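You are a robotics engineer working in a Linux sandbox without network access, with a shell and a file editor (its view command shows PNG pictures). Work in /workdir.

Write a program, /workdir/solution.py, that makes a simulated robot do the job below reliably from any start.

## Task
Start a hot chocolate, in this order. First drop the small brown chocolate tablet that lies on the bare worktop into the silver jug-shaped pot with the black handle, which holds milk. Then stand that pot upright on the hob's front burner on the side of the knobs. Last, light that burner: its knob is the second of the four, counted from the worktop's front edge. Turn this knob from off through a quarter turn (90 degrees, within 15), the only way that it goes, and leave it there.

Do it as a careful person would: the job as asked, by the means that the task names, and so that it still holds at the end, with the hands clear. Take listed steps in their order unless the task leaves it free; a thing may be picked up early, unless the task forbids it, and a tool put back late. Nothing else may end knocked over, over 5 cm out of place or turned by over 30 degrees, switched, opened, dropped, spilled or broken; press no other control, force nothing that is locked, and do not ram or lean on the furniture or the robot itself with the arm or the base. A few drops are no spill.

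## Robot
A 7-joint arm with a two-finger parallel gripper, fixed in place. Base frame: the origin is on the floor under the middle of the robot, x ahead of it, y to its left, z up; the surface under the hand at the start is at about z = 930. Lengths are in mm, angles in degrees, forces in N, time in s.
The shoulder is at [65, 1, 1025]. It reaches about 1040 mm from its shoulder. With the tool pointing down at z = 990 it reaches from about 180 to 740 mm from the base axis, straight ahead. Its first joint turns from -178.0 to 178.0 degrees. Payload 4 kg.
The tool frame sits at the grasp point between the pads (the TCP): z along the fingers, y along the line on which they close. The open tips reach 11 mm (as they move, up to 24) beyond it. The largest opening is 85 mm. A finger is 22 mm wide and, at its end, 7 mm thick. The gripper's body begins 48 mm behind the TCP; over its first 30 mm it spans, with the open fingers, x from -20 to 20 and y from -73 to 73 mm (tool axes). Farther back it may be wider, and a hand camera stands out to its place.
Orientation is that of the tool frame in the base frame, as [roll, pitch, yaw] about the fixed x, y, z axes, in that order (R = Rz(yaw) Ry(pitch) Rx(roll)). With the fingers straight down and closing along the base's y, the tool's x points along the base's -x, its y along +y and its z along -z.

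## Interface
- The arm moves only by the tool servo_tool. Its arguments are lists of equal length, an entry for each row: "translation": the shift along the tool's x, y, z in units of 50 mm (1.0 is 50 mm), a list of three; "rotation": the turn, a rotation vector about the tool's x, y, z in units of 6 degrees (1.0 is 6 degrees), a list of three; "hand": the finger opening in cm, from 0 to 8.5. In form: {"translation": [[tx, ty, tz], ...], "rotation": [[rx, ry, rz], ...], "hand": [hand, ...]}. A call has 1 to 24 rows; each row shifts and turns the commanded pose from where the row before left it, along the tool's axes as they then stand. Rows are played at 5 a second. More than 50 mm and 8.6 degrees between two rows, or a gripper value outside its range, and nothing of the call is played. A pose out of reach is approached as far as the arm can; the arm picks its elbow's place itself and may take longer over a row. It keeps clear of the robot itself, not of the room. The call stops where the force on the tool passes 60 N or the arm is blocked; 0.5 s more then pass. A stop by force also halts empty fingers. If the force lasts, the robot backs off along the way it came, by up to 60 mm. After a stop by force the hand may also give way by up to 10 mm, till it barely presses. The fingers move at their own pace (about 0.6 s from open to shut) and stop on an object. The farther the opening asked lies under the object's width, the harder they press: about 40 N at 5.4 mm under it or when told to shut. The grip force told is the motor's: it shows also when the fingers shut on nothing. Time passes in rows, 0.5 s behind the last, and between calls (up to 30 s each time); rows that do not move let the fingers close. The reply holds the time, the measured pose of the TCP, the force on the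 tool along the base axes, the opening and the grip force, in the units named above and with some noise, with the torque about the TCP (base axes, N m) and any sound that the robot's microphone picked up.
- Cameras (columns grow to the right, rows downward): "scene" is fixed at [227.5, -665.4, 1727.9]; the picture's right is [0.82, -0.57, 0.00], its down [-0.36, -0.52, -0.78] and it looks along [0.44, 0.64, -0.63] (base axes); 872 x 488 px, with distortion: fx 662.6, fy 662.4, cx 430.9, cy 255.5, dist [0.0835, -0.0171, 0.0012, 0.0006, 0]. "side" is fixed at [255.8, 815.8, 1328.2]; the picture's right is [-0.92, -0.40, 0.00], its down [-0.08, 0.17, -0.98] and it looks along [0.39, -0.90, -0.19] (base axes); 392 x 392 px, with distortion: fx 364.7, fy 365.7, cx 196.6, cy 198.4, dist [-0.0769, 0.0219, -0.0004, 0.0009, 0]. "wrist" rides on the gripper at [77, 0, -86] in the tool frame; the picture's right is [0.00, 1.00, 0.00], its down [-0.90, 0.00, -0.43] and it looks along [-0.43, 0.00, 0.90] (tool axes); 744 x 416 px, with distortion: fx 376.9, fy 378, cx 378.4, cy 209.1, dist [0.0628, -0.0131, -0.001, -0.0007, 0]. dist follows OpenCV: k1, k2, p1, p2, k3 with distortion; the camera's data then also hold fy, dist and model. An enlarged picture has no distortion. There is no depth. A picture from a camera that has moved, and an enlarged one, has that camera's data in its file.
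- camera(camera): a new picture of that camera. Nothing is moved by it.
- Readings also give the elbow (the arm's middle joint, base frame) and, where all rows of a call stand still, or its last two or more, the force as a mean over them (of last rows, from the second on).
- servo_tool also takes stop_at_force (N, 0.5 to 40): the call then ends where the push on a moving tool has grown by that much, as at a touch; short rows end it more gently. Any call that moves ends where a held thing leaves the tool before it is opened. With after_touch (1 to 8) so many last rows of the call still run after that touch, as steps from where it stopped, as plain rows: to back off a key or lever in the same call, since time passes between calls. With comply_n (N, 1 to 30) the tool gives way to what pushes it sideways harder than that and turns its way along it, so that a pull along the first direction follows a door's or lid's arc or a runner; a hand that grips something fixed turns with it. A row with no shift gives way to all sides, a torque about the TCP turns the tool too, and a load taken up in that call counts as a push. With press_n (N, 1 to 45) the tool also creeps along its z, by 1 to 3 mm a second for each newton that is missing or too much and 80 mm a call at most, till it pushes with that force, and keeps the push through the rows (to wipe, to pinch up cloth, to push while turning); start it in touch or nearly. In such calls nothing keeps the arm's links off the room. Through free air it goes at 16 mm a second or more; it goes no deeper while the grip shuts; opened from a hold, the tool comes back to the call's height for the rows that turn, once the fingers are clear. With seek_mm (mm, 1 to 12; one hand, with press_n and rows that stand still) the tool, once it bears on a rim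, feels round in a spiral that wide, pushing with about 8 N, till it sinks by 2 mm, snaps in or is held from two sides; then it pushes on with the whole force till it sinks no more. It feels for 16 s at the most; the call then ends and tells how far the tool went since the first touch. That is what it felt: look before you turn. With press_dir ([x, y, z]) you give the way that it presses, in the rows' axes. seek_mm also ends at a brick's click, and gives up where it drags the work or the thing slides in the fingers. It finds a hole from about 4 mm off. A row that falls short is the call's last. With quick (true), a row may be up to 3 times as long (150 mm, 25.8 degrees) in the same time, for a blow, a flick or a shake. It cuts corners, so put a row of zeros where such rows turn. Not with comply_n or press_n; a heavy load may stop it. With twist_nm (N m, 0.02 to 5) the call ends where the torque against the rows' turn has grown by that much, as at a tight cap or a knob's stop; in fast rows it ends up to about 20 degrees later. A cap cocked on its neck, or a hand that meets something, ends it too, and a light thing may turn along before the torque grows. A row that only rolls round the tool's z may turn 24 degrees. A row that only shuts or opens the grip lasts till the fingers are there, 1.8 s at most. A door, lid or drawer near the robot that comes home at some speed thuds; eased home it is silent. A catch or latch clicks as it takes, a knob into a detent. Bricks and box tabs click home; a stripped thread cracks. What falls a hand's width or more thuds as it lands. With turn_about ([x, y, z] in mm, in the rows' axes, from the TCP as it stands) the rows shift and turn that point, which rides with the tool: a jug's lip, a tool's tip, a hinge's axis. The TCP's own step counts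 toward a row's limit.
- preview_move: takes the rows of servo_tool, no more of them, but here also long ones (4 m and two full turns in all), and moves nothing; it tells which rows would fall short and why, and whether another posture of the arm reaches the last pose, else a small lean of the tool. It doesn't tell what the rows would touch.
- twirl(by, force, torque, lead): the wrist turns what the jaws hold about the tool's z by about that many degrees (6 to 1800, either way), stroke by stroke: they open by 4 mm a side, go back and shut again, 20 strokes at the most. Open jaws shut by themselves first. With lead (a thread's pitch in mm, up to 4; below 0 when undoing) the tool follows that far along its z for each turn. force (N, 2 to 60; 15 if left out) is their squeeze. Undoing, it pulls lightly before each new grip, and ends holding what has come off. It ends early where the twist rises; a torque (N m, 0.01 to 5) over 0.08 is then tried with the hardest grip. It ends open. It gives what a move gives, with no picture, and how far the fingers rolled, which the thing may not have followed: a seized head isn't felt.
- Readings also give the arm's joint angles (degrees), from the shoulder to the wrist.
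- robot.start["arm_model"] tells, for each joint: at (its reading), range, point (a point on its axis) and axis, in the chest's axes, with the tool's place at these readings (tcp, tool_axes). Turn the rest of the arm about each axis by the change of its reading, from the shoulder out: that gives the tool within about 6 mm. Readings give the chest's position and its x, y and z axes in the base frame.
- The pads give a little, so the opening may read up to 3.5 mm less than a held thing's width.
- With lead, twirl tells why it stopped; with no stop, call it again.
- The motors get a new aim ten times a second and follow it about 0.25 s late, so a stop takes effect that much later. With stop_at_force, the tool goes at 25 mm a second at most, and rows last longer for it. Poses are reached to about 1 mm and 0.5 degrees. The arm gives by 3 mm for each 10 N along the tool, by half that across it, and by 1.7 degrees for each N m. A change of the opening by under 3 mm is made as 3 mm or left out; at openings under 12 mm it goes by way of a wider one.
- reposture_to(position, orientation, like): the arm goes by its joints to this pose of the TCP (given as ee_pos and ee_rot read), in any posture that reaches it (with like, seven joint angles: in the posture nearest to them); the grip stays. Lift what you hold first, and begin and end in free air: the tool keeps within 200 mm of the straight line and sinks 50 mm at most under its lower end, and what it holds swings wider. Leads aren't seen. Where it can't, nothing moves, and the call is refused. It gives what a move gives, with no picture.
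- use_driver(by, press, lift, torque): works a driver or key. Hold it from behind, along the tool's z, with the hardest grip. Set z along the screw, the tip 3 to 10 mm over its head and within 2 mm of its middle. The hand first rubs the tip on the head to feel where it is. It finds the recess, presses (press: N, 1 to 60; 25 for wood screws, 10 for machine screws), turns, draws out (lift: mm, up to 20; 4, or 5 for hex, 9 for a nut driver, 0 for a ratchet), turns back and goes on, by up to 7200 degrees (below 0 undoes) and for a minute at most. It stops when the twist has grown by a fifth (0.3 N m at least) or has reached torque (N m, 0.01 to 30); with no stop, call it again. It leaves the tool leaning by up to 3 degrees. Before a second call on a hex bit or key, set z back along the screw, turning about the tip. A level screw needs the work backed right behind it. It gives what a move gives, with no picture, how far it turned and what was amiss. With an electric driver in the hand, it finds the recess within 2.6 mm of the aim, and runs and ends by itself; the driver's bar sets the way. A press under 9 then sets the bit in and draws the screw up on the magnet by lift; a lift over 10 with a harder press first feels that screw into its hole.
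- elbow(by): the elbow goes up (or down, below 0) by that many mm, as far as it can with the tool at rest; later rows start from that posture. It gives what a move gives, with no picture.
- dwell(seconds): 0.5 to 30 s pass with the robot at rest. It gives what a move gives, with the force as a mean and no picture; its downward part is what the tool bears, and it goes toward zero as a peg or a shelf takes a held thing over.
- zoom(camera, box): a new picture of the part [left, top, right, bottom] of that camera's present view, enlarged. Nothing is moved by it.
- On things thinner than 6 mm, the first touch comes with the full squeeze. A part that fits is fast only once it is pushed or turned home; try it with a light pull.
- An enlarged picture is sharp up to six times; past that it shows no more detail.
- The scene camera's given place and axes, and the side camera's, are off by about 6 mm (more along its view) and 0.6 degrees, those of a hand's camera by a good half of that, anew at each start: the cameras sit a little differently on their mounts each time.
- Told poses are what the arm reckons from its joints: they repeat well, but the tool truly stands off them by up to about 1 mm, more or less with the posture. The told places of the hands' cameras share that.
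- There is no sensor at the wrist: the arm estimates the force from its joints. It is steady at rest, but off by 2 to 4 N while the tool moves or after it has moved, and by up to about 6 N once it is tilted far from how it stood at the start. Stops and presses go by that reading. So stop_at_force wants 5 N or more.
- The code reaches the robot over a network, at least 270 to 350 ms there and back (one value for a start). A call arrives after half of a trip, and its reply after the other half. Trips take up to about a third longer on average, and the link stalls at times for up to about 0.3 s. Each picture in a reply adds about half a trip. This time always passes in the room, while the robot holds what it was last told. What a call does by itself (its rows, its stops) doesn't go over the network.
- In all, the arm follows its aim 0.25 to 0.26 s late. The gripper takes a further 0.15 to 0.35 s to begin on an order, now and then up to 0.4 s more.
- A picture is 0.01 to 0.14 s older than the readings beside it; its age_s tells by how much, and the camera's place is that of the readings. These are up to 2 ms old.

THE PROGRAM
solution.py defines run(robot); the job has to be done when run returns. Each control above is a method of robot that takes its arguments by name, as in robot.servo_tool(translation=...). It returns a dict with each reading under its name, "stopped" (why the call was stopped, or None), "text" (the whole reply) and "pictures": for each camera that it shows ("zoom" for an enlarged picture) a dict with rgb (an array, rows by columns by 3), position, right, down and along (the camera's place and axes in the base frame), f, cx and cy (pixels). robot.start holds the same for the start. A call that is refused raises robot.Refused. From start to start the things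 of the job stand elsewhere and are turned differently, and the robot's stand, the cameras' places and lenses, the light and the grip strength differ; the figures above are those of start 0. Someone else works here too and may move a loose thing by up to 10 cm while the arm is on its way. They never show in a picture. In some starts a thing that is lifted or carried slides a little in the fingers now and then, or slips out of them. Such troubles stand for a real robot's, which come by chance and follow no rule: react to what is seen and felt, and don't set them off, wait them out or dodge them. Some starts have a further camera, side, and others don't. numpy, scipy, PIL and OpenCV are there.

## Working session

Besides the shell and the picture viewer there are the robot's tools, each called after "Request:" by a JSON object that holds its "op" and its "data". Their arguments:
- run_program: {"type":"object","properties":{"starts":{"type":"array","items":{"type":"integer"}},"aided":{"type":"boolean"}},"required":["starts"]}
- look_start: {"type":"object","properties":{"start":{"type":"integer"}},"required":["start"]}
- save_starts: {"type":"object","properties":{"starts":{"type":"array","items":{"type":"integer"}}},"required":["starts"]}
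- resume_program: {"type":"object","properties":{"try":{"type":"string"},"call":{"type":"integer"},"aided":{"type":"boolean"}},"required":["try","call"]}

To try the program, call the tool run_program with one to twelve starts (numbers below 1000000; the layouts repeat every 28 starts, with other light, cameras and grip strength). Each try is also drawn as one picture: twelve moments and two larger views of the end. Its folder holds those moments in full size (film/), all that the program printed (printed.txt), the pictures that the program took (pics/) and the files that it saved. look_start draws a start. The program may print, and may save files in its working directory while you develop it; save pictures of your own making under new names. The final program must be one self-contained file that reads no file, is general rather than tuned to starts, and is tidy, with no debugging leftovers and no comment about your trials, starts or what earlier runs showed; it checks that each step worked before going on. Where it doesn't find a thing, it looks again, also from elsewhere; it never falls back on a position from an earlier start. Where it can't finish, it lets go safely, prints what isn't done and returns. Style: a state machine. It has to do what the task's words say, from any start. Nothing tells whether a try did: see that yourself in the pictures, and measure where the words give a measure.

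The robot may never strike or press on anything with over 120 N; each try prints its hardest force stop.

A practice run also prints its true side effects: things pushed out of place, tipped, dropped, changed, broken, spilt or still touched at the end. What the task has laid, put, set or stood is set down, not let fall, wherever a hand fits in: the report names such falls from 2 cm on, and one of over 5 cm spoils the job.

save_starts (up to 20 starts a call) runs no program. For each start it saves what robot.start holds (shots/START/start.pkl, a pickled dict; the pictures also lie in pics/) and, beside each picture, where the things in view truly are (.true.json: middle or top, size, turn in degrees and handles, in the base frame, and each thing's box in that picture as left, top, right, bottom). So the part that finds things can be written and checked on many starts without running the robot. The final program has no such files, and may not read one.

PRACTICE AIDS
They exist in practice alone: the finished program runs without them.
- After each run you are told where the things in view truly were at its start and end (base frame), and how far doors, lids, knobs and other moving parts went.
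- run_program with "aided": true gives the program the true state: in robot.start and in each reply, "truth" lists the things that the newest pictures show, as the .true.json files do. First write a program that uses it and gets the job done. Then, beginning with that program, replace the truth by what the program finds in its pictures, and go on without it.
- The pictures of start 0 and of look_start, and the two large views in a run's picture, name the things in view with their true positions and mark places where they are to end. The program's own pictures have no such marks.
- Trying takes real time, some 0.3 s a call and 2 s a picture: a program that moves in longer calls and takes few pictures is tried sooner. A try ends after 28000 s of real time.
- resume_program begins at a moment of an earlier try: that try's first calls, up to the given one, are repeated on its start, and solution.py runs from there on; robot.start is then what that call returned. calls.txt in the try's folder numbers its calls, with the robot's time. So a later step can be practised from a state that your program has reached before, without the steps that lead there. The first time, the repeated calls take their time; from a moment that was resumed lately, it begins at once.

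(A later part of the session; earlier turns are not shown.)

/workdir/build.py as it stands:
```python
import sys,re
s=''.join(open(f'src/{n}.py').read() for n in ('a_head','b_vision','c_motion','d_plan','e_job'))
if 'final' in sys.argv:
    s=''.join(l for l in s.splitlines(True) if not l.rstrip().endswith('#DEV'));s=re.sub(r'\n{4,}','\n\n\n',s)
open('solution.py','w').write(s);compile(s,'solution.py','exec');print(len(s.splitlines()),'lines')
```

View /workdir/v/show.png

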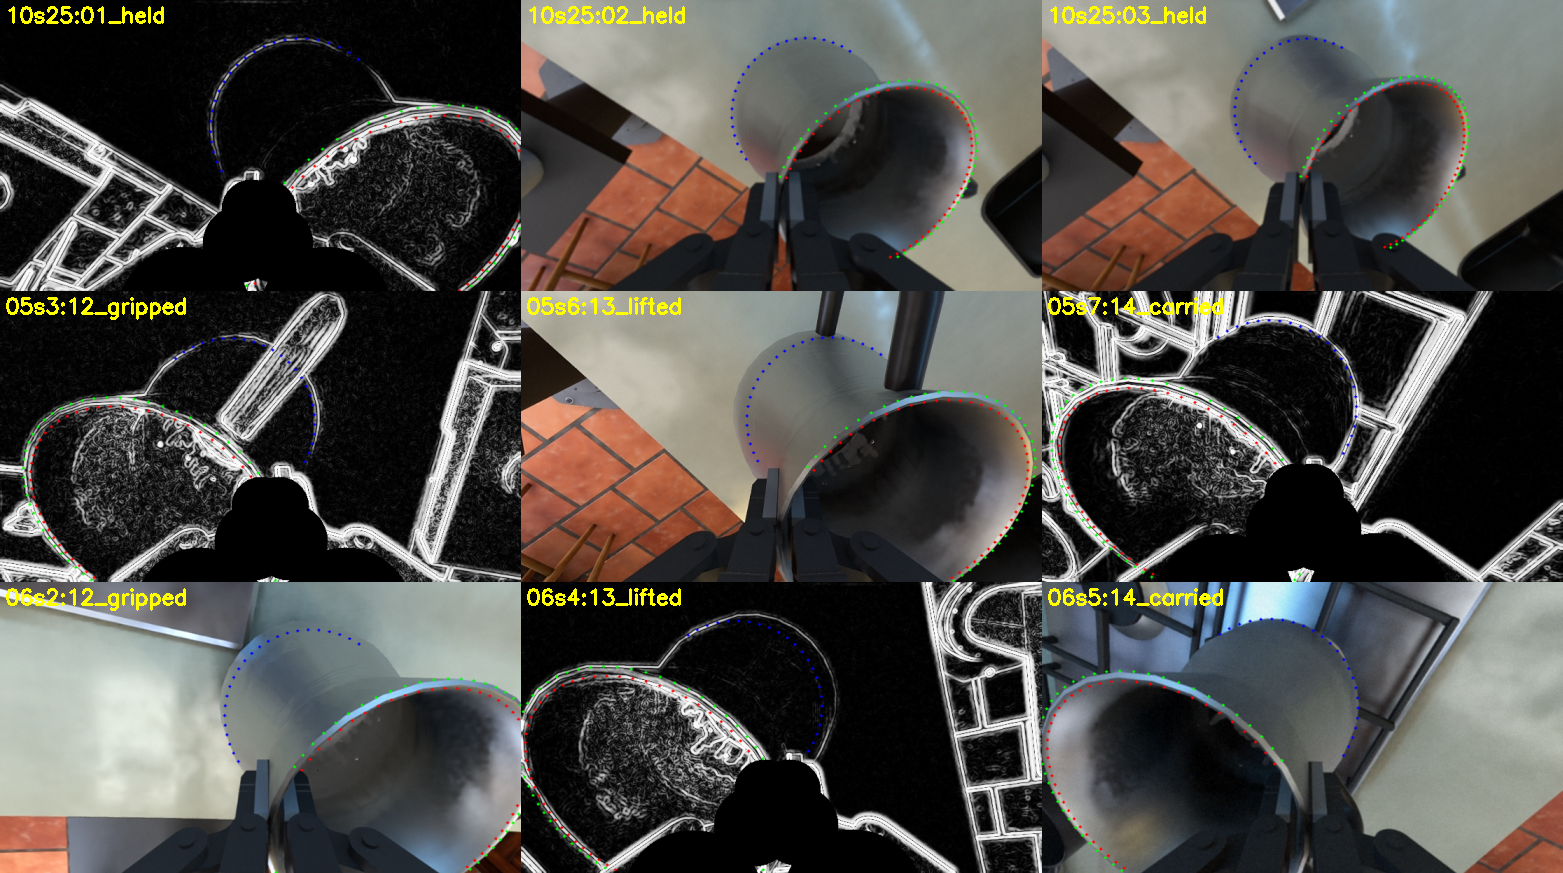

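```bash
cd /workdir && python build.py && wc -l src/*.py solution.py && cat src/a_head.py && cat src/e_job.py
```

```text
1272 lines
   127 src/a_head.py
    75 src/aided_job.py
   372 src/b_vision.py
   263 src/c_motion.py
   111 src/d_plan.py
   399 src/e_job.py
  1272 solution.py
  2619 total
"""Start a hot chocolate: tablet into the pot, pot onto the burner, knob a quarter turn.

Lengths are in mm and angles in degrees. A tool pose is the vector
[x, y, z, spin, lean_x, lean_y]: spin is the bearing of the hand camera and lean is the
way the fingers slant from straight down. The hob's frame has its origin under the target
burner, x toward the wall and y away from the knobs.
"""
import heapq
import itertools
from collections import Counter
from contextlib import suppress
from dataclasses import dataclass

import cv2
import numpy as np
from scipy.ndimage import map_coordinates
from scipy.spatial.transform import Rotation

# The worktop and the hob, in the hob's frame.
WORKTOP_Z, WORKTOP_FRONT, WALL_X = 930.0, -295.0, 385.0
HOB_PLATE = np.array([(-115.0, -250.0), (350.0, 350.0)])
BURNERS = [(0, 0), (230, 0), (0, 230), (230, 230)]
GRATE_Z, GRATE_HALF, GRATE_FRAME_Z, GRATE_ARM_Z, ROD_RADIUS = 980.0, 104.0, 962.4, 972.2, 4.6
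KNOBS = [(-35, -190), (65, -190), (165, -190), (265, -190)]
TARGET_KNOB = KNOBS[1]
KNOB_RADIUS, KNOB_EDGE_Z, KNOB_DISC_Z, KNOB_TOP_Z, KNOB_MARK = 20.8, 945.3, 950.0, 967.0, (6.5, 17.5)
QUARTER_TURN = 90.0

# The loose things; the pot's outlines are lists of (radius, height).
POT_HEIGHT, RIM_RADIUS, RIM_FLARE, HANDLE_RADIUS = 162.5, 53.6, 11.0, 6.5
POT_PROFILE = np.array([(54, 0), (63, 35), (60, 75), (46.5, 120), (55, POT_HEIGHT)])
POT_HANDLE = np.array([(60, 141), (75, 139.5), (89, 137), (99, 124), (104.5, 104),
                       (106, 85), (103.5, 66), (93, 54), (76, 50)])
TABLET_SIZES = [(36.0, 28.0, 20.0), (36.0, 20.0, 28.0), (28.0, 20.0, 36.0)]
TABLET_ROUNDING = 2.5

# Fixed furniture as boxes (low corner, high corner) in the hob's frame.
FURNITURE = np.array([
    [(-45, -2000, 1510), (500, 2000, 2400)],     # wall cabinets
    [(-75, -2000, 1570), (500, 2000, 2400)],     # their door knobs
    [(112, -1400, 1160), (500, -462, 1240)],     # dish rack
    [(WALL_X, -2000, 0), (900, 2000, 2400)],     # wall
    [(222, -1200, 0), (500, -675, 1160)],        # soap dispenser and tap
    [(140, 120, 0), (320, 340, 1110)],           # pan on the rear burner
], float)
SURFACES = np.array([
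    [(WORKTOP_FRONT, -2000, 0), (500, 2000, WORKTOP_Z)],
    [(-108, -108, 0), (338, 338, GRATE_Z)],
    [(-55, -210, 0), (285, -170, KNOB_TOP_Z)],
], float)

# The arm.
SHOULDER = np.array([60.0, 0.0, 1025.0])
UPPER_ARM, FOREARM, WRIST_TO_TCP = 421.0, 314.5, 309.5
SHUT_TIP = 24.0
FULL_OPEN = 85.0
HOME = np.array([340.0, 0.0, 1185.0, 0.0, 0.0, 0.0])
HOME_JOINTS = [0, -5, 0, 85, 0, 100, 0]


class Trouble(Exception):
    """A step did not work out."""


class NoWay(Trouble):
    """No clear pose or way was found; nothing has moved."""


def wrap(angle):
    return (angle + 180.0) % 360.0 - 180.0


def heading(angle):
    return np.stack([np.cos(np.radians(angle)), np.sin(np.radians(angle))], -1)


def bearing(vector):
    vector = np.asarray(vector)
    return np.degrees(np.arctan2(vector[..., 1], vector[..., 0]))


def unit(vectors):
    return vectors / np.maximum(np.linalg.norm(vectors, axis=-1, keepdims=True), 1e-9)


def about_z(angle):
    c, s = heading(angle)
    return np.array([[c, -s, 0], [s, c, 0], [0, 0, 1]])


def combinations(*choices):
    """Every combination of the choices, as one array for each of them."""
    return np.array(list(itertools.product(*choices)), float).T


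@dataclass
class Hob:
    xy: np.ndarray
    yaw: float

    def to_base(self, points):
        return np.asarray(points, float) @ about_z(self.yaw).T + np.append(self.xy, 0)

    def from_base(self, points):
        return (np.asarray(points, float) - np.append(self.xy, 0)) @ about_z(self.yaw)


@dataclass
class Pot:
    xy: np.ndarray
    foot: float
    handle: float
    handle_seen: bool = False

    @property
    def mouth(self):
        return np.append(self.xy, self.foot + POT_HEIGHT)

    def handle_points(self):
        return np.c_[self.xy + POT_HANDLE[:, :1] * heading(self.handle), self.foot + POT_HANDLE[:, 1]]


@dataclass
class Tablet:
    centre: np.ndarray
    yaw: float
    size: tuple


# ---------------------------------------------------------------- the job

STEPS = ("dropping the tablet into the pot", "standing the pot on the burner", "lighting the burner")
MAX_VISITS = 10
MAX_TROUBLES = 10
TABLET_STANDOFF, RIM_STANDOFF, KNOB_STANDOFF = 50.0, 75.0, 50.0
EMPTY_WIDTH = 1.0


class HotChocolate:
    """The state machine. Each state is a method that returns the next state, or None at the end."""

    def __init__(self, robot):
        self.robot = robot
        self.room = Room()
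        self.arm = Arm(robot, self.room)
        self.mount_error = np.zeros(3)
        self.searches = {}
        self.visits = Counter()
        self.steps_done = 0
        self.pot = None
        self.tablet = None
        self.held = None
        self.tablet_left = None
        self.heard_landing = False
        self.pot_grasp = self.pot_lifted = self.pot_turn = None

    def run(self):
        state, troubles = self.unfold, 0
        while state is not None and troubles <= MAX_TROUBLES and self.visits[state] < MAX_VISITS:
            self.visits[state] += 1
            try:
                self.log('>', state.__name__) #DEV
                state = state()
            except (Trouble, self.robot.Refused) as trouble:
                print(f"{state.__name__}: {trouble}")
                troubles += 1
                state = self.recover
        self.finish()

    # ------------------------------------------------ looking

    def look(self, camera="wrist"):
        """A new picture, with the hand and a held tablet left out of it."""
        picture = self.robot.camera(camera=camera)["pictures"][camera]
        self.keep(picture, camera) #DEV
        spheres = hand_spheres(self.arm.width)
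        if camera == "wrist":
            view, spheres = View(picture, self.mount_error), spheres[:8] + [0, 0, 0, 3]
        else:
            view = View(picture)
        if self.held == "tablet":
            spheres = np.vstack([spheres, (0, 0, 16, 24)])
        view.hide(self.arm.position + spheres[:, :3] @ self.arm.axes.T, spheres[:, 3])
        self.view = view #DEV
        return view

    def views_around(self, last_seen):
        """Views from one lookout after another: the scene camera, above the last known place, far and wide."""
        yield self.look("scene")
        for swing in () if last_seen is None else (-70, 70):
            with suppress(NoWay):
                self.arm.travel(viewing_pose(self.room, last_seen, 170, outward(last_seen) + swing, self.arm.width, 60))
                yield self.look()
        for pose in survey_poses(0 if self.room.hob is None else self.room.hob.yaw - 15):
            with suppress(NoWay):
                self.arm.travel(pose)
                yield self.look()
        yield self.look("scene")

    def search(self, name, finder, last_seen=None):
        """What the finder first finds, or None. A search whose find was not borne out goes on where it left off."""
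        for view in self.searches.setdefault(name, self.views_around(last_seen)):
            found = finder(view)
            if found is not None:
                return found
        del self.searches[name]
        return None

    def sight_pot(self, view):
        """Bring the pot up to date from a close view. Returns how far it was off, or None if it is not seen."""
        before = self.pot
        pot = self.room.pot = find_pot(view, before.foot, map_around(before.xy, 130))
        self.log('  rim', pot, [round(f[1], 2) for f in view.dbg[:1]], getattr(view, 'dbg2', '')) #DEV
        if pot is None:
            return None
        offset = np.linalg.norm(pot.xy - before.xy)
        if not pot.handle_seen and (before.handle_seen or pot.foot == GRATE_Z):
            pot.handle, pot.handle_seen = before.handle, before.handle_seen and offset < 8
        self.pot = pot
        self.searches.pop("pot", None)
        return offset

    def inspect_pot(self):
        """Look at the pot from close by until its rim and its handle are seen. Returns whether they were."""
        spins = list(outward(self.pot.xy) + np.array([-125, -75, -25, 25, 75, 125]))
        while spins:
            spin = min(spins, key=lambda spin: abs(abs(wrap(spin - self.pot.handle)) - 70)
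                       + 0.2 * abs(spin - self.arm.pose[3]))
            spins.remove(spin)
            with suppress(NoWay):
                self.arm.travel(viewing_pose(self.room, self.pot.mouth, 95, spin, self.arm.width, 15))
                if self.sight_pot(self.look()) is None:
                    return False
                if self.pot.handle_seen or self.pot.foot == GRATE_Z:
                    return True
        return False

    def tablet_shows_in_pot(self):
        """Look straight into the pot, from two sides if need be."""
        ahead = outward(self.pot.xy)
        present = np.clip(self.arm.pose[3], ahead - 110, ahead + 110)
        for spin in (present, present + np.copysign(70, ahead - present)):
            self.arm.travel(viewing_pose(self.room, self.pot.mouth, 90, spin, self.arm.width, 20, aside=25))
            view = self.look()
            if self.sight_pot(view) is None:
                raise Trouble("the pot is not where it was")
            if tablet_in_pot(view, self.pot):
                self.log('  in pot', round(view.dbg5, 2)) #DEV
                return True
            self.log('  not seen in pot', round(view.dbg5, 2)) #DEV
        return False

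    # ------------------------------------------------ states: taking stock

    def unfold(self):
        self.arm.asked_opening = FULL_OPEN
        self.arm.unfold()
        return self.locate_hob

    def locate_hob(self):
        """Find the hob, then measure it from two opposite sides, which also shows the hand camera's error."""
        self.room.hob = None
        hob = self.room.hob = self.search("hob", find_hob)
        if hob is None:
            raise Trouble("the hob cannot be seen")
        self.log('  hob', hob, self.view.dbg) #DEV
        target = hob.to_base(HOB_PIVOT + [0, 0, KNOB_TOP_Z])
        views = []
        for swing in (90, -90):
            self.arm.travel(viewing_pose(self.room, target, 185, outward(target) + swing, FULL_OPEN))
            views.append(self.look())
        measured = measure_hob(*views)
        self.log('  hob', measured, views[0].dbg[0][:, 4]) #DEV
        if measured is None:
            return self.locate_hob
        self.room.hob, self.mount_error = measured
        return self.locate_pot

    def locate_pot(self):
        hob = self.room.hob
        places = [(WORKTOP_Z, worktop_map(hob))]
        if self.steps_done >= 1:
            places.append((GRATE_Z, map_around(hob.xy, 130)))

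        def finder(view):
            return next(filter(None, (find_pot(view, foot, allowed) for foot, allowed in places)), None)

        self.room.pot = None
        pot = self.search("pot", finder, None if self.pot is None else self.pot.mouth)
        if pot is None:
            raise Trouble("the pot cannot be seen standing anywhere")
        self.pot = pot
        self.log('  pot', pot) #DEV
        if self.held == "tablet":
            return self.reach_over_pot
        if not self.inspect_pot():
            return self.locate_pot
        if self.steps_done >= 1:
            return self.check_pot
        return self.check_tablet if self.tablet_left == "in the pot" else self.locate_tablet

    # ------------------------------------------------ states: the tablet

    def locate_tablet(self):
        """Search the worktop. A tablet that has left the hand and lies nowhere on it may be in the pot."""
        allowed = worktop_map(self.room.hob) & ~map_around(self.pot.xy, 65)
        last_seen = None if self.tablet is None else self.tablet.centre
        tablet = self.search("tablet", lambda view: find_tablet(view, allowed), last_seen)
        self.log('  tablet', tablet) #DEV
        if tablet is not None:
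            self.tablet = tablet
            return self.take_tablet
        if self.tablet_left == "in the pot" or (self.tablet_left and self.tablet_shows_in_pot()):
            self.steps_done = 1
            return self.take_pot
        raise Trouble("the tablet cannot be seen")

    def take_tablet(self):
        """Look again from just above the tablet, and take it once it lies where it was expected."""
        arm = self.arm
        planned, width = tablet_grasp(self.room, self.tablet, arm.pose[3])
        arm.asked_opening = width + 26
        arm.travel(backed_off(planned, TABLET_STANDOFF))
        seen = find_tablet(self.look(), worktop_map(self.room.hob) & map_around(self.tablet.centre, 130))
        self.log('  tablet', seen, round(self.view.dbg4, 2)) #DEV
        if seen is None:
            return self.locate_tablet
        self.tablet = seen
        self.searches.pop("tablet", None)
        grasp, seen_width = tablet_grasp(self.room, seen, planned[3])
        if effort(grasp, planned) > 12 or seen_width != width:
            return self.take_tablet
        stopped = arm.follow([backed_off(grasp, 30), grasp], step=12, stop_at_force=12)
        if stopped and np.linalg.norm(arm.position - grasp[:3]) > 5:
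            raise Trouble("the fingers met something on their way to the tablet")
        if abs(arm.grip(0) - width) > 5:
            raise Trouble("the fingers did not close on the tablet")
        self.held = "tablet"
        arm.move([grasp + [0, 0, 25, 0, 0, 0]], step=15)
        return self.reach_over_pot

    def reach_over_pot(self):
        self.arm.travel(viewing_pose(self.room, self.pot.mouth, 70, self.arm.pose[3], self.arm.width, 60))
        offset = self.sight_pot(self.look())
        if offset is None:
            return self.locate_pot
        return self.reach_over_pot if offset > 12 else self.drop_tablet

    def drop_tablet(self):
        arm = self.arm
        above = arm.pose
        inside = make_poses(self.pot.mouth - [0, 0, 10], above[3], above[4:] / 2)[0]
        arm.move([backed_off(inside, 45), inside], step=15, stop_at_force=12)
        if arm.width < 12:
            raise Trouble("the tablet is no longer in the fingers")
        arm.grip(arm.width + 10)
        self.held, self.tablet_left = None, "in the pot"
        self.heard_landing = "thud" in arm.reading["text"]
        self.log('  released') #DEV
        arm.move([backed_off(inside, 70)], step=25)
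        return self.check_tablet

    def check_tablet(self):
        """The tablet is in if it shows in the pot or was heard to land there."""
        if not (self.tablet_shows_in_pot() or self.heard_landing):
            return self.locate_tablet
        self.steps_done = 1
        return self.take_pot

    # ------------------------------------------------ states: the pot

    def take_pot(self):
        """Pinch the pot's wall just under the rim, after a last look from above that place."""
        arm = self.arm
        if not (self.pot.handle_seen or self.inspect_pot()):
            return self.locate_pot
        grasp, self.pot_turn = pot_plan(self.room, self.pot, arm.pose[3])
        arm.asked_opening = RIM_OPENING
        arm.travel(backed_off(grasp, RIM_STANDOFF))
        planned_xy = self.pot.xy
        offset = self.sight_pot(self.look())
        if offset is None or offset > 10:
            return self.locate_pot
        grasp[:2] += self.pot.xy - planned_xy
        if arm.follow([backed_off(grasp, 50), grasp], step=15, stop_at_force=12):
            raise Trouble("the fingers met something on their way to the rim")
        if not EMPTY_WIDTH < arm.grip(0) < 14:
            raise Trouble("the fingers did not close on the pot's wall")
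        self.held, self.pot_grasp = "pot", grasp
        return self.carry_pot

    def carry_pot(self):
        arm, pot, burner = self.arm, self.pot, self.room.hob.xy
        lifted = self.pot_grasp + [0, 0, GRATE_Z + CARRY_GAP - pot.foot, 0, 0, 0]
        lifted[4:] *= 1 + RIM_SAG / RIM_FLARE
        self.pot_lifted = lifted
        arm.move([lifted], step=15)
        self.log('  lifted') #DEV
        arm.move(carry_poses(lifted, pot.xy, burner, self.pot_turn), step=22, turn=5)
        if arm.width < EMPTY_WIDTH:
            raise Trouble("the pot is no longer in the fingers")
        return self.stand_pot

    def stand_pot(self):
        self.set_down(CARRY_GAP + 12)
        self.room.pot = self.pot = Pot(self.room.hob.xy, GRATE_Z, self.pot.handle + self.pot_turn)
        self.let_go()
        return self.locate_pot if self.sight_pot(self.look()) is None else self.check_pot

    def check_pot(self):
        on_burner = self.pot.foot == GRATE_Z and np.linalg.norm(self.pot.xy - self.room.hob.xy) < 12
        self.steps_done = 2 if on_burner else 1
        return self.turn_knob if on_burner else self.take_pot

    # ------------------------------------------------ states: the knob

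    def turn_knob(self):
        """Read the knob's mark from just above it, and turn it on to the quarter turn if it is not there."""
        arm, hob = self.arm, self.room.hob
        xy = hob.to_base((*TARGET_KNOB, 0))[:2]
        arm.asked_opening = KNOB_OPENING
        if np.linalg.norm(arm.position[:2] - xy) > 30:
            arm.travel(backed_off(knob_turn(self.room, xy, 0, QUARTER_TURN)[0], KNOB_STANDOFF))
        found = find_knob(self.look(), xy)
        self.log('  knob', found, xy, self.view.dbg) #DEV
        if found is None:
            self.rise()
            raise Trouble("the knob cannot be made out")
        angle = wrap(found[1] - hob.yaw)
        if abs(angle - QUARTER_TURN) < 6:
            self.steps_done = 3
            return None
        poses = knob_turn(self.room, (xy + found[0]) / 2, angle, QUARTER_TURN)
        arm.move([backed_off(poses[0], KNOB_STANDOFF)])
        stopped = arm.follow([backed_off(poses[0], 30), poses[0]], step=12, stop_at_force=10)
        if stopped and np.linalg.norm(arm.position - poses[0, :3]) > 4:
            raise Trouble("the fingers met something on their way to the knob")
        if not 4 < arm.grip(0) < 16:
            raise Trouble("the fingers did not close on the knob's blade")
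        self.log('  gripped') #DEV
        arm.move(poses[1:], turn=5)
        self.log('  turned') #DEV
        self.let_go()
        return self.turn_knob

    # ------------------------------------------------ letting go, and getting out of trouble

    def set_down(self, depth):
        """Lower what is held until it is borne, which two touches at the same height confirm."""
        arm = self.arm
        lowest = arm.pose - [0, 0, depth, 0, 0, 0]
        touched = np.inf
        while touched - arm.position[2] > 3:
            touched = arm.position[2]
            if not arm.follow([lowest], step=4, stop_at_force=9):
                raise Trouble("nothing bears what is held")
            self.log('  touch') #DEV
        arm.follow([arm.pose - [0, 0, 1.5, 0, 0, 0]])

    def let_go(self):
        """Open the fingers and draw them back along their own length."""
        arm = self.arm
        arm.grip(min(max(arm.asked_opening, arm.width + 28), FULL_OPEN))
        held, self.held = self.held, None
        clear = backed_off(arm.pose, 62 if held == "pot" else KNOB_STANDOFF)
        arm.move([clear], step=15)

    def rise(self):
        clear = self.room.overhead(self.arm.pose, self.arm.width)
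        self.arm.travel(clear[0] if len(clear) else HOME)

    def put_back(self):
        """Set down whatever is still in the fingers; the pot goes back to where it was taken."""
        arm = self.arm
        arm.rest()
        if self.held == "pot" and arm.width > EMPTY_WIDTH:
            if np.linalg.norm(arm.position[:2] - self.pot_lifted[:2]) > 10:
                arm.follow([np.r_[arm.position[:2], self.pot_lifted[2], arm.pose[3:]], self.pot_lifted], step=15, turn=4)
            self.set_down(arm.position[2] - self.pot_grasp[2] + 12)
        elif self.held == "tablet" and arm.width > 12:
            self.set_down(arm.position[2] - WORKTOP_Z)
        self.let_go()

    def recover(self):
        """Get the hand free and take up the job again at the first step that is not done."""
        self.arm.rest()
        if self.held == "tablet" and self.arm.width > 12:
            self.arm.follow([backed_off(self.arm.pose, 20)], step=15)
            return self.locate_pot
        if self.held == "tablet":
            self.tablet_left = "on the way"
        if self.held or self.room.clearance(self.arm.pose, self.arm.width)[0] < 15:
            self.put_back()
        if self.visits[self.locate_hob] == 0:
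            return self.unfold
        if self.visits[self.locate_pot] == 0:
            return self.locate_hob
        if self.steps_done == 2:
            return self.turn_knob
        return self.locate_pot

    def finish(self):
        """Leave the hand empty and clear of everything, and tell what is not done."""
        try:
            if self.held or self.arm.asked_opening == 0:
                self.put_back()
            self.arm.travel(HOME)
        except (Trouble, self.robot.Refused) as trouble:
            print(f"finish: {trouble}")
            if self.arm.asked_opening == 0:
                self.arm.grip(min(self.arm.width + 28, FULL_OPEN))
        print("Not done: " + "; ".join(STEPS[self.steps_done:]) if self.steps_done < len(STEPS) else "Done.")

    def log(self, *a): #DEV
        l = self.arm.reading #DEV
        heard = [x for x in l['text'].split('\n') if x.startswith('heard')] #DEV
        with open('log.txt', 'a') as f: print(*a, '| t', l['t'], self.arm.pose.round(1).tolist(), 'F', l['force'], 'w', l['grip_width'], l.get('stopped') or '', *heard, file=f) #DEV

    def keep(self, picture, camera): #DEV
        import pickle #DEV
        self.kept = getattr(self, 'kept', 0) + 1 #DEV
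        with open(f'w{self.kept:02d}.pkl', 'wb') as f: pickle.dump(dict(pic=picture, cam=camera, held=self.held, shift=self.mount_error, reading={k: v for k, v in self.arm.reading.items() if k not in ('pictures', 'truth', 'arm_model')}), f) #DEV


def run(robot):
    HotChocolate(robot).run()
```

```bash
cd /workdir && cat src/b_vision.py
```

```text
# ---------------------------------------------------------------- pictures

MAP_STEP = 3.0
MAP = np.dstack(np.meshgrid(np.arange(-150, 1100, MAP_STEP), np.arange(-1100, 1100, MAP_STEP)))


class View:
    """A picture with the geometry of its camera, shifted by the known error of its mount."""

    def __init__(self, picture, shift=(0, 0, 0)):
        self.rgb = np.asarray(picture["rgb"], np.float32)
        self.axes = np.array([picture["right"], picture["down"], picture["along"]], float)
        self.position = np.array(picture["position"], float) + np.asarray(shift) @ self.axes
        self.focal = np.array([picture["f"], picture.get("fy", picture["f"])], float)
        self.centre = np.array([picture["cx"], picture["cy"]], float)
        self.dist = np.array(picture.get("dist", np.zeros(5)), float)
        self.shade = np.log(self.rgb.mean(2) + 12)
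        self.clear = np.ones(self.shade.shape, np.float32)
        self.gradients = {}

    def project(self, points):
        local = (points - self.position) @ self.axes.T
        x, y = np.moveaxis(np.clip(local[..., :2] / np.maximum(local[..., 2:], 1e-3), -3, 3), -1, 0)
        k1, k2, p1, p2, k3 = self.dist
        r2 = np.minimum(x * x + y * y, 2.0)
        gain = 1 + r2 * (k1 + r2 * (k2 + r2 * k3))
        bent = np.stack([x * gain + 2 * p1 * x * y + p2 * (r2 + 2 * x * x),
                         y * gain + 2 * p2 * x * y + p1 * (r2 + 2 * y * y)], -1)
        return bent * self.focal + self.centre

    def pixels(self, length, at):
        """The size in the picture of a length at that place, but never much under a pixel."""
        return max(round(length * self.focal[0] / np.linalg.norm(at - self.position), 1), 0.7)

    def hide(self, centres, radii):
        """Leave out the parts of the picture that these spheres cover."""
        depths = (centres - self.position) @ self.axes[2]
        for pixel, radius, depth in zip(self.project(centres), radii, depths):
            if depth > radius:
                cv2.circle(self.clear, tuple(int(v) for v in pixel), int(self.focal[0] * radius / depth), 0, -1)

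    @staticmethod
    def sample(image, pixels):
        return map_coordinates(image, np.moveaxis(pixels[..., ::-1], -1, 0), order=1)

    def from_above(self, image, z):
        """The image laid out on the map as if all that it shows were at height z, and what is in view."""
        pixels = self.project(np.dstack([MAP, np.full(MAP.shape[:2], z)])).astype(np.float32)
        laid = cv2.remap(image, pixels, None, cv2.INTER_LINEAR, borderMode=cv2.BORDER_REPLICATE)
        return laid, cv2.remap(self.clear, pixels, None, cv2.INTER_LINEAR) > 0.99

    def steps(self, points, tangents, blur):
        """How much lighter it gets out of a clockwise outline and along it, and which points are in view."""
        if blur not in self.gradients:
            smooth = cv2.GaussianBlur(self.shade, (0, 0), blur) * 2.5 * np.hypot(blur, 0.8)
            self.gradients[blur] = np.gradient(smooth)[::-1]
        pixels = self.project(points)
        tx, ty = np.moveaxis(unit(self.project(points + 0.1 * tangents) - pixels), -1, 0)
        seen = self.sample(self.clear, pixels) > 0.99
        gx, gy = (self.sample(image, pixels) * seen for image in self.gradients[blur])
        return gx * ty - gy * tx, gx * tx + gy * ty, seen


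def edge_likeness(out, along):
    """Up to 1.5 where there is a strong edge of the expected direction, about 0 on average elsewhere."""
    return (out ** 2 - along ** 2) / (out ** 2 + along ** 2 + 0.08 ** 2) + 0.5 * np.tanh(np.abs(out) / 0.6)


def climb(score, guess, spread, rounds=7, count=160):
    """The parameters of highest score near a guess, by rounds of ever closer trials."""
    best, spread = np.array(guess, float), np.array(spread, float)
    for draws in np.random.default_rng(0).standard_normal((rounds, count, len(best))):
        trials = best + spread * draws
        trials[0] = best
        elite = trials[np.argsort(-score(trials))[:10]]
        best, spread = elite[0], 0.3 * spread + 0.6 * np.sqrt(np.mean((elite - elite[0]) ** 2, axis=0))
    return best


def turned(points, yaws):
    """The points (n, 3) turned about z by each of the yaws (h), as an array (h, n, 3)."""
    c, s = heading(yaws).T[:, :, None]
    x, y, z = np.asarray(points, float).T
    return np.stack([c * x - s * y, s * x + c * y, z + 0 * c], -1)


def circle(radius, z, count):
    """Points of a level circle and their clockwise tangents."""
    angles = np.arange(count) * 360 / count
    return np.c_[radius * heading(angles), np.full(count, z)], np.c_[heading(angles - 90), np.zeros(count)]


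def rod_outline(view, points, ways, radius):
    """Both edges of round rods as the camera sees them, and their clockwise tangents."""
    side = radius * unit(np.cross(ways, points - view.position))
    return np.concatenate([points + side, points - side], -2), np.concatenate([ways, -ways], -2)


def darkness(shade, width):
    """On the map, how much darker than their surroundings the things narrower than that width are."""
    return cv2.morphologyEx(shade, cv2.MORPH_BLACKHAT, np.ones((int(width / MAP_STEP) | 1,) * 2, np.uint8))


def correlate(image, offsets, weights):
    """At each place of the map, the weighted sum of the image at these offsets from it."""
    cells = np.round(offsets[:, :2] / MAP_STEP).astype(int)
    half = np.abs(cells).max()
    kernel = np.zeros((2 * half + 1, 2 * half + 1), np.float32)
    np.add.at(kernel, (cells[:, 1] + half, cells[:, 0] + half), weights)
    return cv2.filter2D(image.astype(np.float32), -1, kernel, borderType=cv2.BORDER_CONSTANT)


def peaks(score, count, apart):
    """The map's cells of highest positive score, at least that far apart."""
    score, found = score.copy(), []
    while len(found) < count and score.max() > 0:
        found.append(np.unravel_index(np.argmax(score), score.shape))
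        score[np.linalg.norm(MAP - MAP[found[-1]], axis=-1) < apart] = 0
    return found


def map_around(xy, radius):
    return np.linalg.norm(MAP - xy[:2], axis=-1) < radius


def worktop_map(hob):
    """The places of the map that are on the worktop, off the hob and within reach."""
    x, y, _ = np.moveaxis(hob.from_base(np.dstack([MAP, np.zeros(MAP.shape[:2])])), -1, 0)
    (left, low), (right, high) = HOB_PLATE
    on_hob = (x > left) & (x < right) & (y > low) & (y < high)
    return (x > WORKTOP_FRONT) & (x < WALL_X) & ~on_hob & map_around(SHOULDER, 1000)


# ---------------------------------------------------------------- finding the hob and its knob

HOB_PIVOT = np.array([50.0, -125.0, 0.0])


def grate_rods():
    """Points along the grate's rods, taken from the hob's pivot, and the rods' directions."""
    points, ways = [], []
    for burner, angle in itertools.product(BURNERS, (0, 90, 180, 270)):
        out, along = heading(angle), heading(angle + 90)
        for offset in (-75, -50, -25, 25, 50, 75):
            points.append([*(burner + GRATE_HALF * out + offset * along), GRATE_FRAME_Z])
            ways.append([*along, 0])
        for offset in (58, 74, 90):
            points.append([*(burner + offset * out), GRATE_ARM_Z])
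            ways.append([*out, 0])
    return np.array(points) - HOB_PIVOT, np.array(ways)


def hob_evidence(view, trials, blur):
    """For each trial (x, y, z of the pivot, yaw), how well the outlines of dark rods and knobs show."""
    at, yaw = trials[:, None, :3], trials[:, 3]
    rods, ways = grate_rods()
    points, tangents = rod_outline(view, at + turned(rods, yaw), turned(ways, yaw), ROD_RADIUS)
    disc, round_disc = circle(KNOB_RADIUS, KNOB_EDGE_Z, 16)
    discs = np.vstack([disc + [*knob, 0] - HOB_PIVOT for knob in KNOBS])
    points = np.hstack([points, at + turned(discs, yaw)])
    tangents = np.hstack([tangents, turned(np.tile(round_disc, (len(KNOBS), 1)), yaw)])
    return np.tanh(view.steps(points, tangents, blur)[0] / 0.7).sum(1)


def fit_hob(view, guess, spread):
    """The pivot's place and the yaw as they appear in this view, followed by the evidence for them."""
    wide = view.pixels(3.0, guess[:3] + [0, 0, GRATE_Z])
    for blur, span in ((wide, spread), (1.0, 1.5)):
        guess = climb(lambda trials: hob_evidence(view, trials, blur), guess[:4], span * np.array([1, 1, 0.7, 0.15]))
    return np.append(guess, hob_evidence(view, guess[None], 1.0))


def hob_fits(view):
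    """Fits at the places where the view looks most like a grate with a row of knobs."""
    shade, seen = view.from_above(view.shade, GRATE_FRAME_Z)
    thin = cv2.GaussianBlur(np.tanh(darkness(shade, 22) / 0.4) * seen, (0, 0), 1.2)
    thin -= cv2.GaussianBlur(thin, (0, 0), 6)
    blobs = cv2.GaussianBlur(np.tanh(darkness(shade, 70) / 0.8) * seen, (0, 0), 3)
    blobs -= cv2.GaussianBlur(blobs, (0, 0), 10)
    yaws = np.arange(-90, 91, 3.0)
    models = zip(turned(grate_rods()[0], yaws), turned([(*knob, 0) - HOB_PIVOT for knob in KNOBS], yaws))
    scores = np.array([correlate(thin, rods, 1) + correlate(blobs, knobs, 8) for rods, knobs in models])
    best_yaws = yaws[scores.argmax(0)]
    return [fit_hob(view, np.r_[MAP[cell], 0, best_yaws[cell]], 4.0) for cell in peaks(scores.max(0), 6, 40)]


def hob_at(pivot_xy, yaw):
    return Hob(pivot_xy - (about_z(yaw) @ HOB_PIVOT)[:2], yaw)


def find_hob(view):
    """The hob anywhere in the view, or None."""
    best = max(hob_fits(view), key=lambda fit: fit[4], default=np.zeros(5))
    view.dbg=best #DEV
    return hob_at(best[:2], best[3]) if best[4] > 55 else None


def measure_hob(first, second):
    """The hob and the error of the hand camera's mount, from two views from opposite sides; or None."""
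    pairs = [np.array([fit, fit_hob(second, fit, 6.0)]) for fit in hob_fits(first)]
    best = max(pairs, key=lambda pair: pair[:, 4].sum(), default=np.zeros((2, 5)))
    design = np.vstack([np.c_[np.eye(3)[:, :2], -view.axes.T] for view in (first, second)])
    solution = np.linalg.lstsq(design, best[:, :3].ravel(), rcond=None)[0]
    first.dbg=best,best[:, :3].ravel()-design@solution #DEV
    if best[:, 4].min() < 45 or np.linalg.norm(solution[2:]) > 20 or abs(best[0, 3] - best[1, 3]) > 2:
        return None
    return hob_at(solution[:2], best[:, 3].mean()), solution[2:]


def knob_evidence(view, trials, blur):
    """For each trial (x, y, bearing of the mark), how well the dark disc and the white mark show."""
    at, angle = np.c_[trials[:, :2], np.zeros(len(trials))][:, None], trials[:, 2]
    disc, round_disc = circle(KNOB_RADIUS, KNOB_EDGE_Z, 36)
    mark = np.linspace((KNOB_MARK[0], 0, KNOB_TOP_Z), (KNOB_MARK[1], 0, KNOB_TOP_Z), 8)
    edges = rod_outline(view, at + turned(mark, angle), turned([(1, 0, 0)] * len(mark), angle), 1.3)
    return (np.tanh(view.steps(at + disc, round_disc, blur)[0] / 0.7).mean(1),
            np.tanh(-view.steps(*edges, blur)[0] / 0.9).mean(1))


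def find_knob(view, xy):
    """The place of the knob that is expected near xy and the bearing of its mark, or None."""
    at = np.append(xy, KNOB_TOP_Z)
    wide, fine = view.pixels(1.5, at), view.pixels(0.5, at)
    best = climb(lambda trials: knob_evidence(view, trials, wide)[0], np.append(xy, 0), (2.5, 2.5, 0))
    around = np.c_[np.tile(best[:2], (120, 1)), np.arange(0, 360, 3)]
    best = around[knob_evidence(view, around, wide)[1].argmax()]
    best = climb(lambda trials: sum(knob_evidence(view, trials, fine)), best, (0.8, 0.8, 4))
    disc, mark = knob_evidence(view, best[None], fine)
    view.dbg=disc[0],mark[0] #DEV
    return (best[:2], best[2]) if disc[0] > 0.2 and mark[0] > 0.35 else None


# ---------------------------------------------------------------- finding the pot

def rim_evidence(view, mouths, blur):
    """For each place of the pot's mouth, how much of a rim shows round it."""
    ring, tangents = circle(RIM_RADIUS, 0, 72)
    out, along, seen = view.steps(mouths[:, None] + ring, tangents, blur)
    return edge_likeness(out, along).sum(1) / np.maximum(seen.sum(1), 0.62 * len(ring))


def fit_rim(view, mouth, spread):
    """The middle of the rim near a guess, and the evidence for it."""
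    for blur, span in ((view.pixels(2.0, mouth), spread), (view.pixels(1.1, mouth), np.minimum(spread, 1.5))):
        mouth = climb(lambda trials: rim_evidence(view, trials, blur), mouth, span)
    return mouth, rim_evidence(view, mouth[None], blur)[0]


def find_rim(view, foot, allowed):
    """The place of a pot that stands at that height in the allowed part of the map, or None."""
    shade, seen = view.from_above(cv2.GaussianBlur(view.shade, (0, 0), 1.0), foot + POT_HEIGHT)
    gy, gx = np.gradient(cv2.GaussianBlur(shade, (0, 0), 0.6))
    weight = seen / (gx ** 2 + gy ** 2 + 0.03 ** 2)
    ring = circle(RIM_RADIUS, 0, 120)[0]
    cosine, sine = heading(2 * bearing(ring)).T
    score = correlate((gx ** 2 - gy ** 2) * weight, ring, cosine) + correlate(2 * gx * gy * weight, ring, sine)
    fits = [fit_rim(view, np.append(MAP[cell], foot + POT_HEIGHT), (3, 3, 0))
            for cell in peaks(score * allowed, 5, 12)]
    mouth, evidence = max(fits, key=lambda fit: fit[1], default=(None, 0))
    view.dbg=sorted(fits,key=lambda f:-f[1]) #DEV
    return mouth[:2] if evidence > 0.85 else None


def behind_pot(view, points, xy, foot):
    """Which of the points the pot's body hides."""
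    path = points[..., None, :] + unit(view.position - points)[..., None, :] * np.arange(6, 260, 8)[:, None]
    radius = np.interp(path[..., 2] - foot, POT_PROFILE[:, 1], POT_PROFILE[:, 0], left=0, right=0)
    return np.any(np.linalg.norm(path[..., :2] - xy, axis=-1) < radius, axis=-1)


def find_handle(view, xy, foot):
    """The bearing at which a black handle shows clearly on the pot, or None."""
    knots = np.c_[POT_HANDLE[:, 0], np.zeros(len(POT_HANDLE)), POT_HANDLE[:, 1]]
    model = np.vstack([np.linspace(a, b, 3, endpoint=False) for a, b in zip(knots, knots[1:])])
    angles = np.arange(-180, 180, 1.5)
    middles = turned(model, angles) + np.append(xy, foot)
    outline = rod_outline(view, middles, turned(np.gradient(model, axis=0), angles), HANDLE_RADIUS)
    out = view.steps(*outline, view.pixels(2.0, np.append(xy, foot + 120)))[0]
    both_edges = np.minimum(*np.split(np.tanh(out / 0.5), 2, axis=1))
    evidence = np.sum(np.maximum(both_edges, -0.1) * ~behind_pot(view, middles, xy, foot), axis=1)
    best=evidence.argmax();view.dbg2=angles[best],evidence[best],evidence[np.abs(wrap(angles-angles[best]))>20].max() #DEV
    return angles[evidence.argmax()] if evidence.max() > 7.5 else None


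def find_pot(view, foot, allowed):
    """The pot, or None. A handle that does not show is taken to be on the far side."""
    xy = find_rim(view, foot, allowed)
    if xy is None:
        return None
    handle = find_handle(view, xy, foot) if foot == WORKTOP_Z else None
    if handle is None:
        return Pot(xy, foot, bearing(xy - view.position[:2]))
    return Pot(xy, foot, handle, handle_seen=True)


# ---------------------------------------------------------------- finding the tablet

def box_evidence(view, trials, size, floor, blur):
    """For each trial (x, y, yaw), how well the outline of a dark box that lies on the floor shows."""
    points, ways, faces = [], [], []
    for axis, one, other, share in combinations(range(3), (1, -1), (1, -1), (-0.8, -0.27, 0.27, 0.8)).T:
        way, first, second = np.roll(np.eye(3), -int(axis), axis=0) * [[1], [one], [other]]
        points.append((share * way + first + second) * (np.array(size) / 2 - TABLET_ROUNDING))
        ways.append(way * one * other)
        faces.append((first, second))
    yaw = trials[:, 2]
    points = turned(points, yaw) + np.c_[trials[:, :2], np.full(len(yaw), floor + size[2] / 2)][:, None]
    sight = points - view.position
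    first, second = (np.sum(turned(normals, yaw) * sight, -1) < 0 for normals in zip(*faces))
    tangents = turned(ways, yaw) * np.where(second, 1, -1)[..., None]
    out, along, seen = view.steps(points + TABLET_ROUNDING * unit(np.cross(tangents, sight)), tangents, blur)
    on_outline = first != second
    likeness = edge_likeness(np.maximum(out, 0), along) / 2 + np.tanh(out / 0.6) / 4
    return np.sum(likeness * on_outline, 1) / np.maximum(np.sum(seen & on_outline, 1), 0.8 * on_outline.sum(1))


def fit_tablet(view, xy, floor):
    """The tablet near xy, lying on whichever face fits best, and the evidence for it."""
    at = np.append(xy, floor)
    wide, fine = view.pixels(2.0, at), view.pixels(0.7, at)
    fits = []
    for size, bonus in zip(TABLET_SIZES, (0.03, 0, 0)):
        best = climb(lambda trials: box_evidence(view, trials, size, floor, wide), np.append(xy, 0), (3, 3, 70), 5, 300)
        best = climb(lambda trials: box_evidence(view, trials, size, floor, fine), best, (1, 1, 5), 5)
        evidence = box_evidence(view, best[None], size, floor, fine)[0] + bonus
        fits.append((Tablet(np.append(best[:2], floor + size[2] / 2), best[2], size), evidence))
    return max(fits, key=lambda fit: fit[1])


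def on_bare_worktop(view, at):
    """Whether the thing at that place is dark and warm in colour, with light, grey worktop round it."""
    inner, outer = (view.project(at + circle(radius, 0, 24)[0]) for radius in (6, 42))
    outer = outer[view.sample(view.clear, outer) > 0.99]
    if len(outer) < 8:
        return False
    thing, ground = (np.log([view.sample(view.rgb[..., c], pixels) + 6 for c in range(3)]) for pixels in (inner, outer))
    red, green, _ = ground - np.median(thing, axis=1)[:, None]
    bare = (green > 0.45) & (green > red) & (ground[0] - ground[1] < 0.14)
    view.dbg3=bare.mean(),np.median(green-red),np.median(ground[0]-ground[1]) #DEV
    return bare.mean() > 0.65


def find_tablet(view, allowed):
    """The tablet in the allowed part of the map, or None."""
    shade, seen = view.from_above(view.shade, WORKTOP_Z + 10)
    dark = np.tanh(darkness(shade, 75) / 0.7) * seen
    score = cv2.GaussianBlur(dark, (0, 0), 3) - 1.2 * cv2.GaussianBlur(dark, (0, 0), 9) - 0.15
    places = [np.append(MAP[cell], WORKTOP_Z + 10) for cell in peaks(score * allowed, 10, 30)]
    view.dbg=[(p,on_bare_worktop(view,p),view.dbg3,fit_tablet(view,p[:2],WORKTOP_Z)) for p in places] if DEBUG else [] #DEV
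    fits = [fit_tablet(view, at[:2], WORKTOP_Z) for at in places if on_bare_worktop(view, at)]
    tablet, evidence = max(fits, key=lambda fit: fit[1], default=(None, 0))
    view.dbg4=evidence #DEV
    return tablet if evidence > 0.75 else None


def tablet_in_pot(view, pot):
    """Whether the tablet shows at the bottom of the pot, on any of its faces."""
    bottom = np.append(pot.xy, pot.foot + 4)
    view.dbg5 = 0 #DEV
    for size in TABLET_SIZES:
        def evidence(trials, blur=1.0):
            inside = np.linalg.norm(trials[:, :2] - pot.xy, axis=1) < 38
            return inside * box_evidence(view, trials, size, bottom[2], view.pixels(blur, bottom))

        best = climb(lambda trials: evidence(trials, 2.5), np.append(pot.xy, 0), (15, 15, 70), 6, 1000)
        view.dbg5 = max(view.dbg5, evidence(climb(evidence, best, (1.5, 1.5, 5))[None])[0]) #DEV
        if evidence(climb(evidence, best, (1.5, 1.5, 5))[None])[0] > 0.6:
            return True
    return False
DEBUG=False #DEV
```

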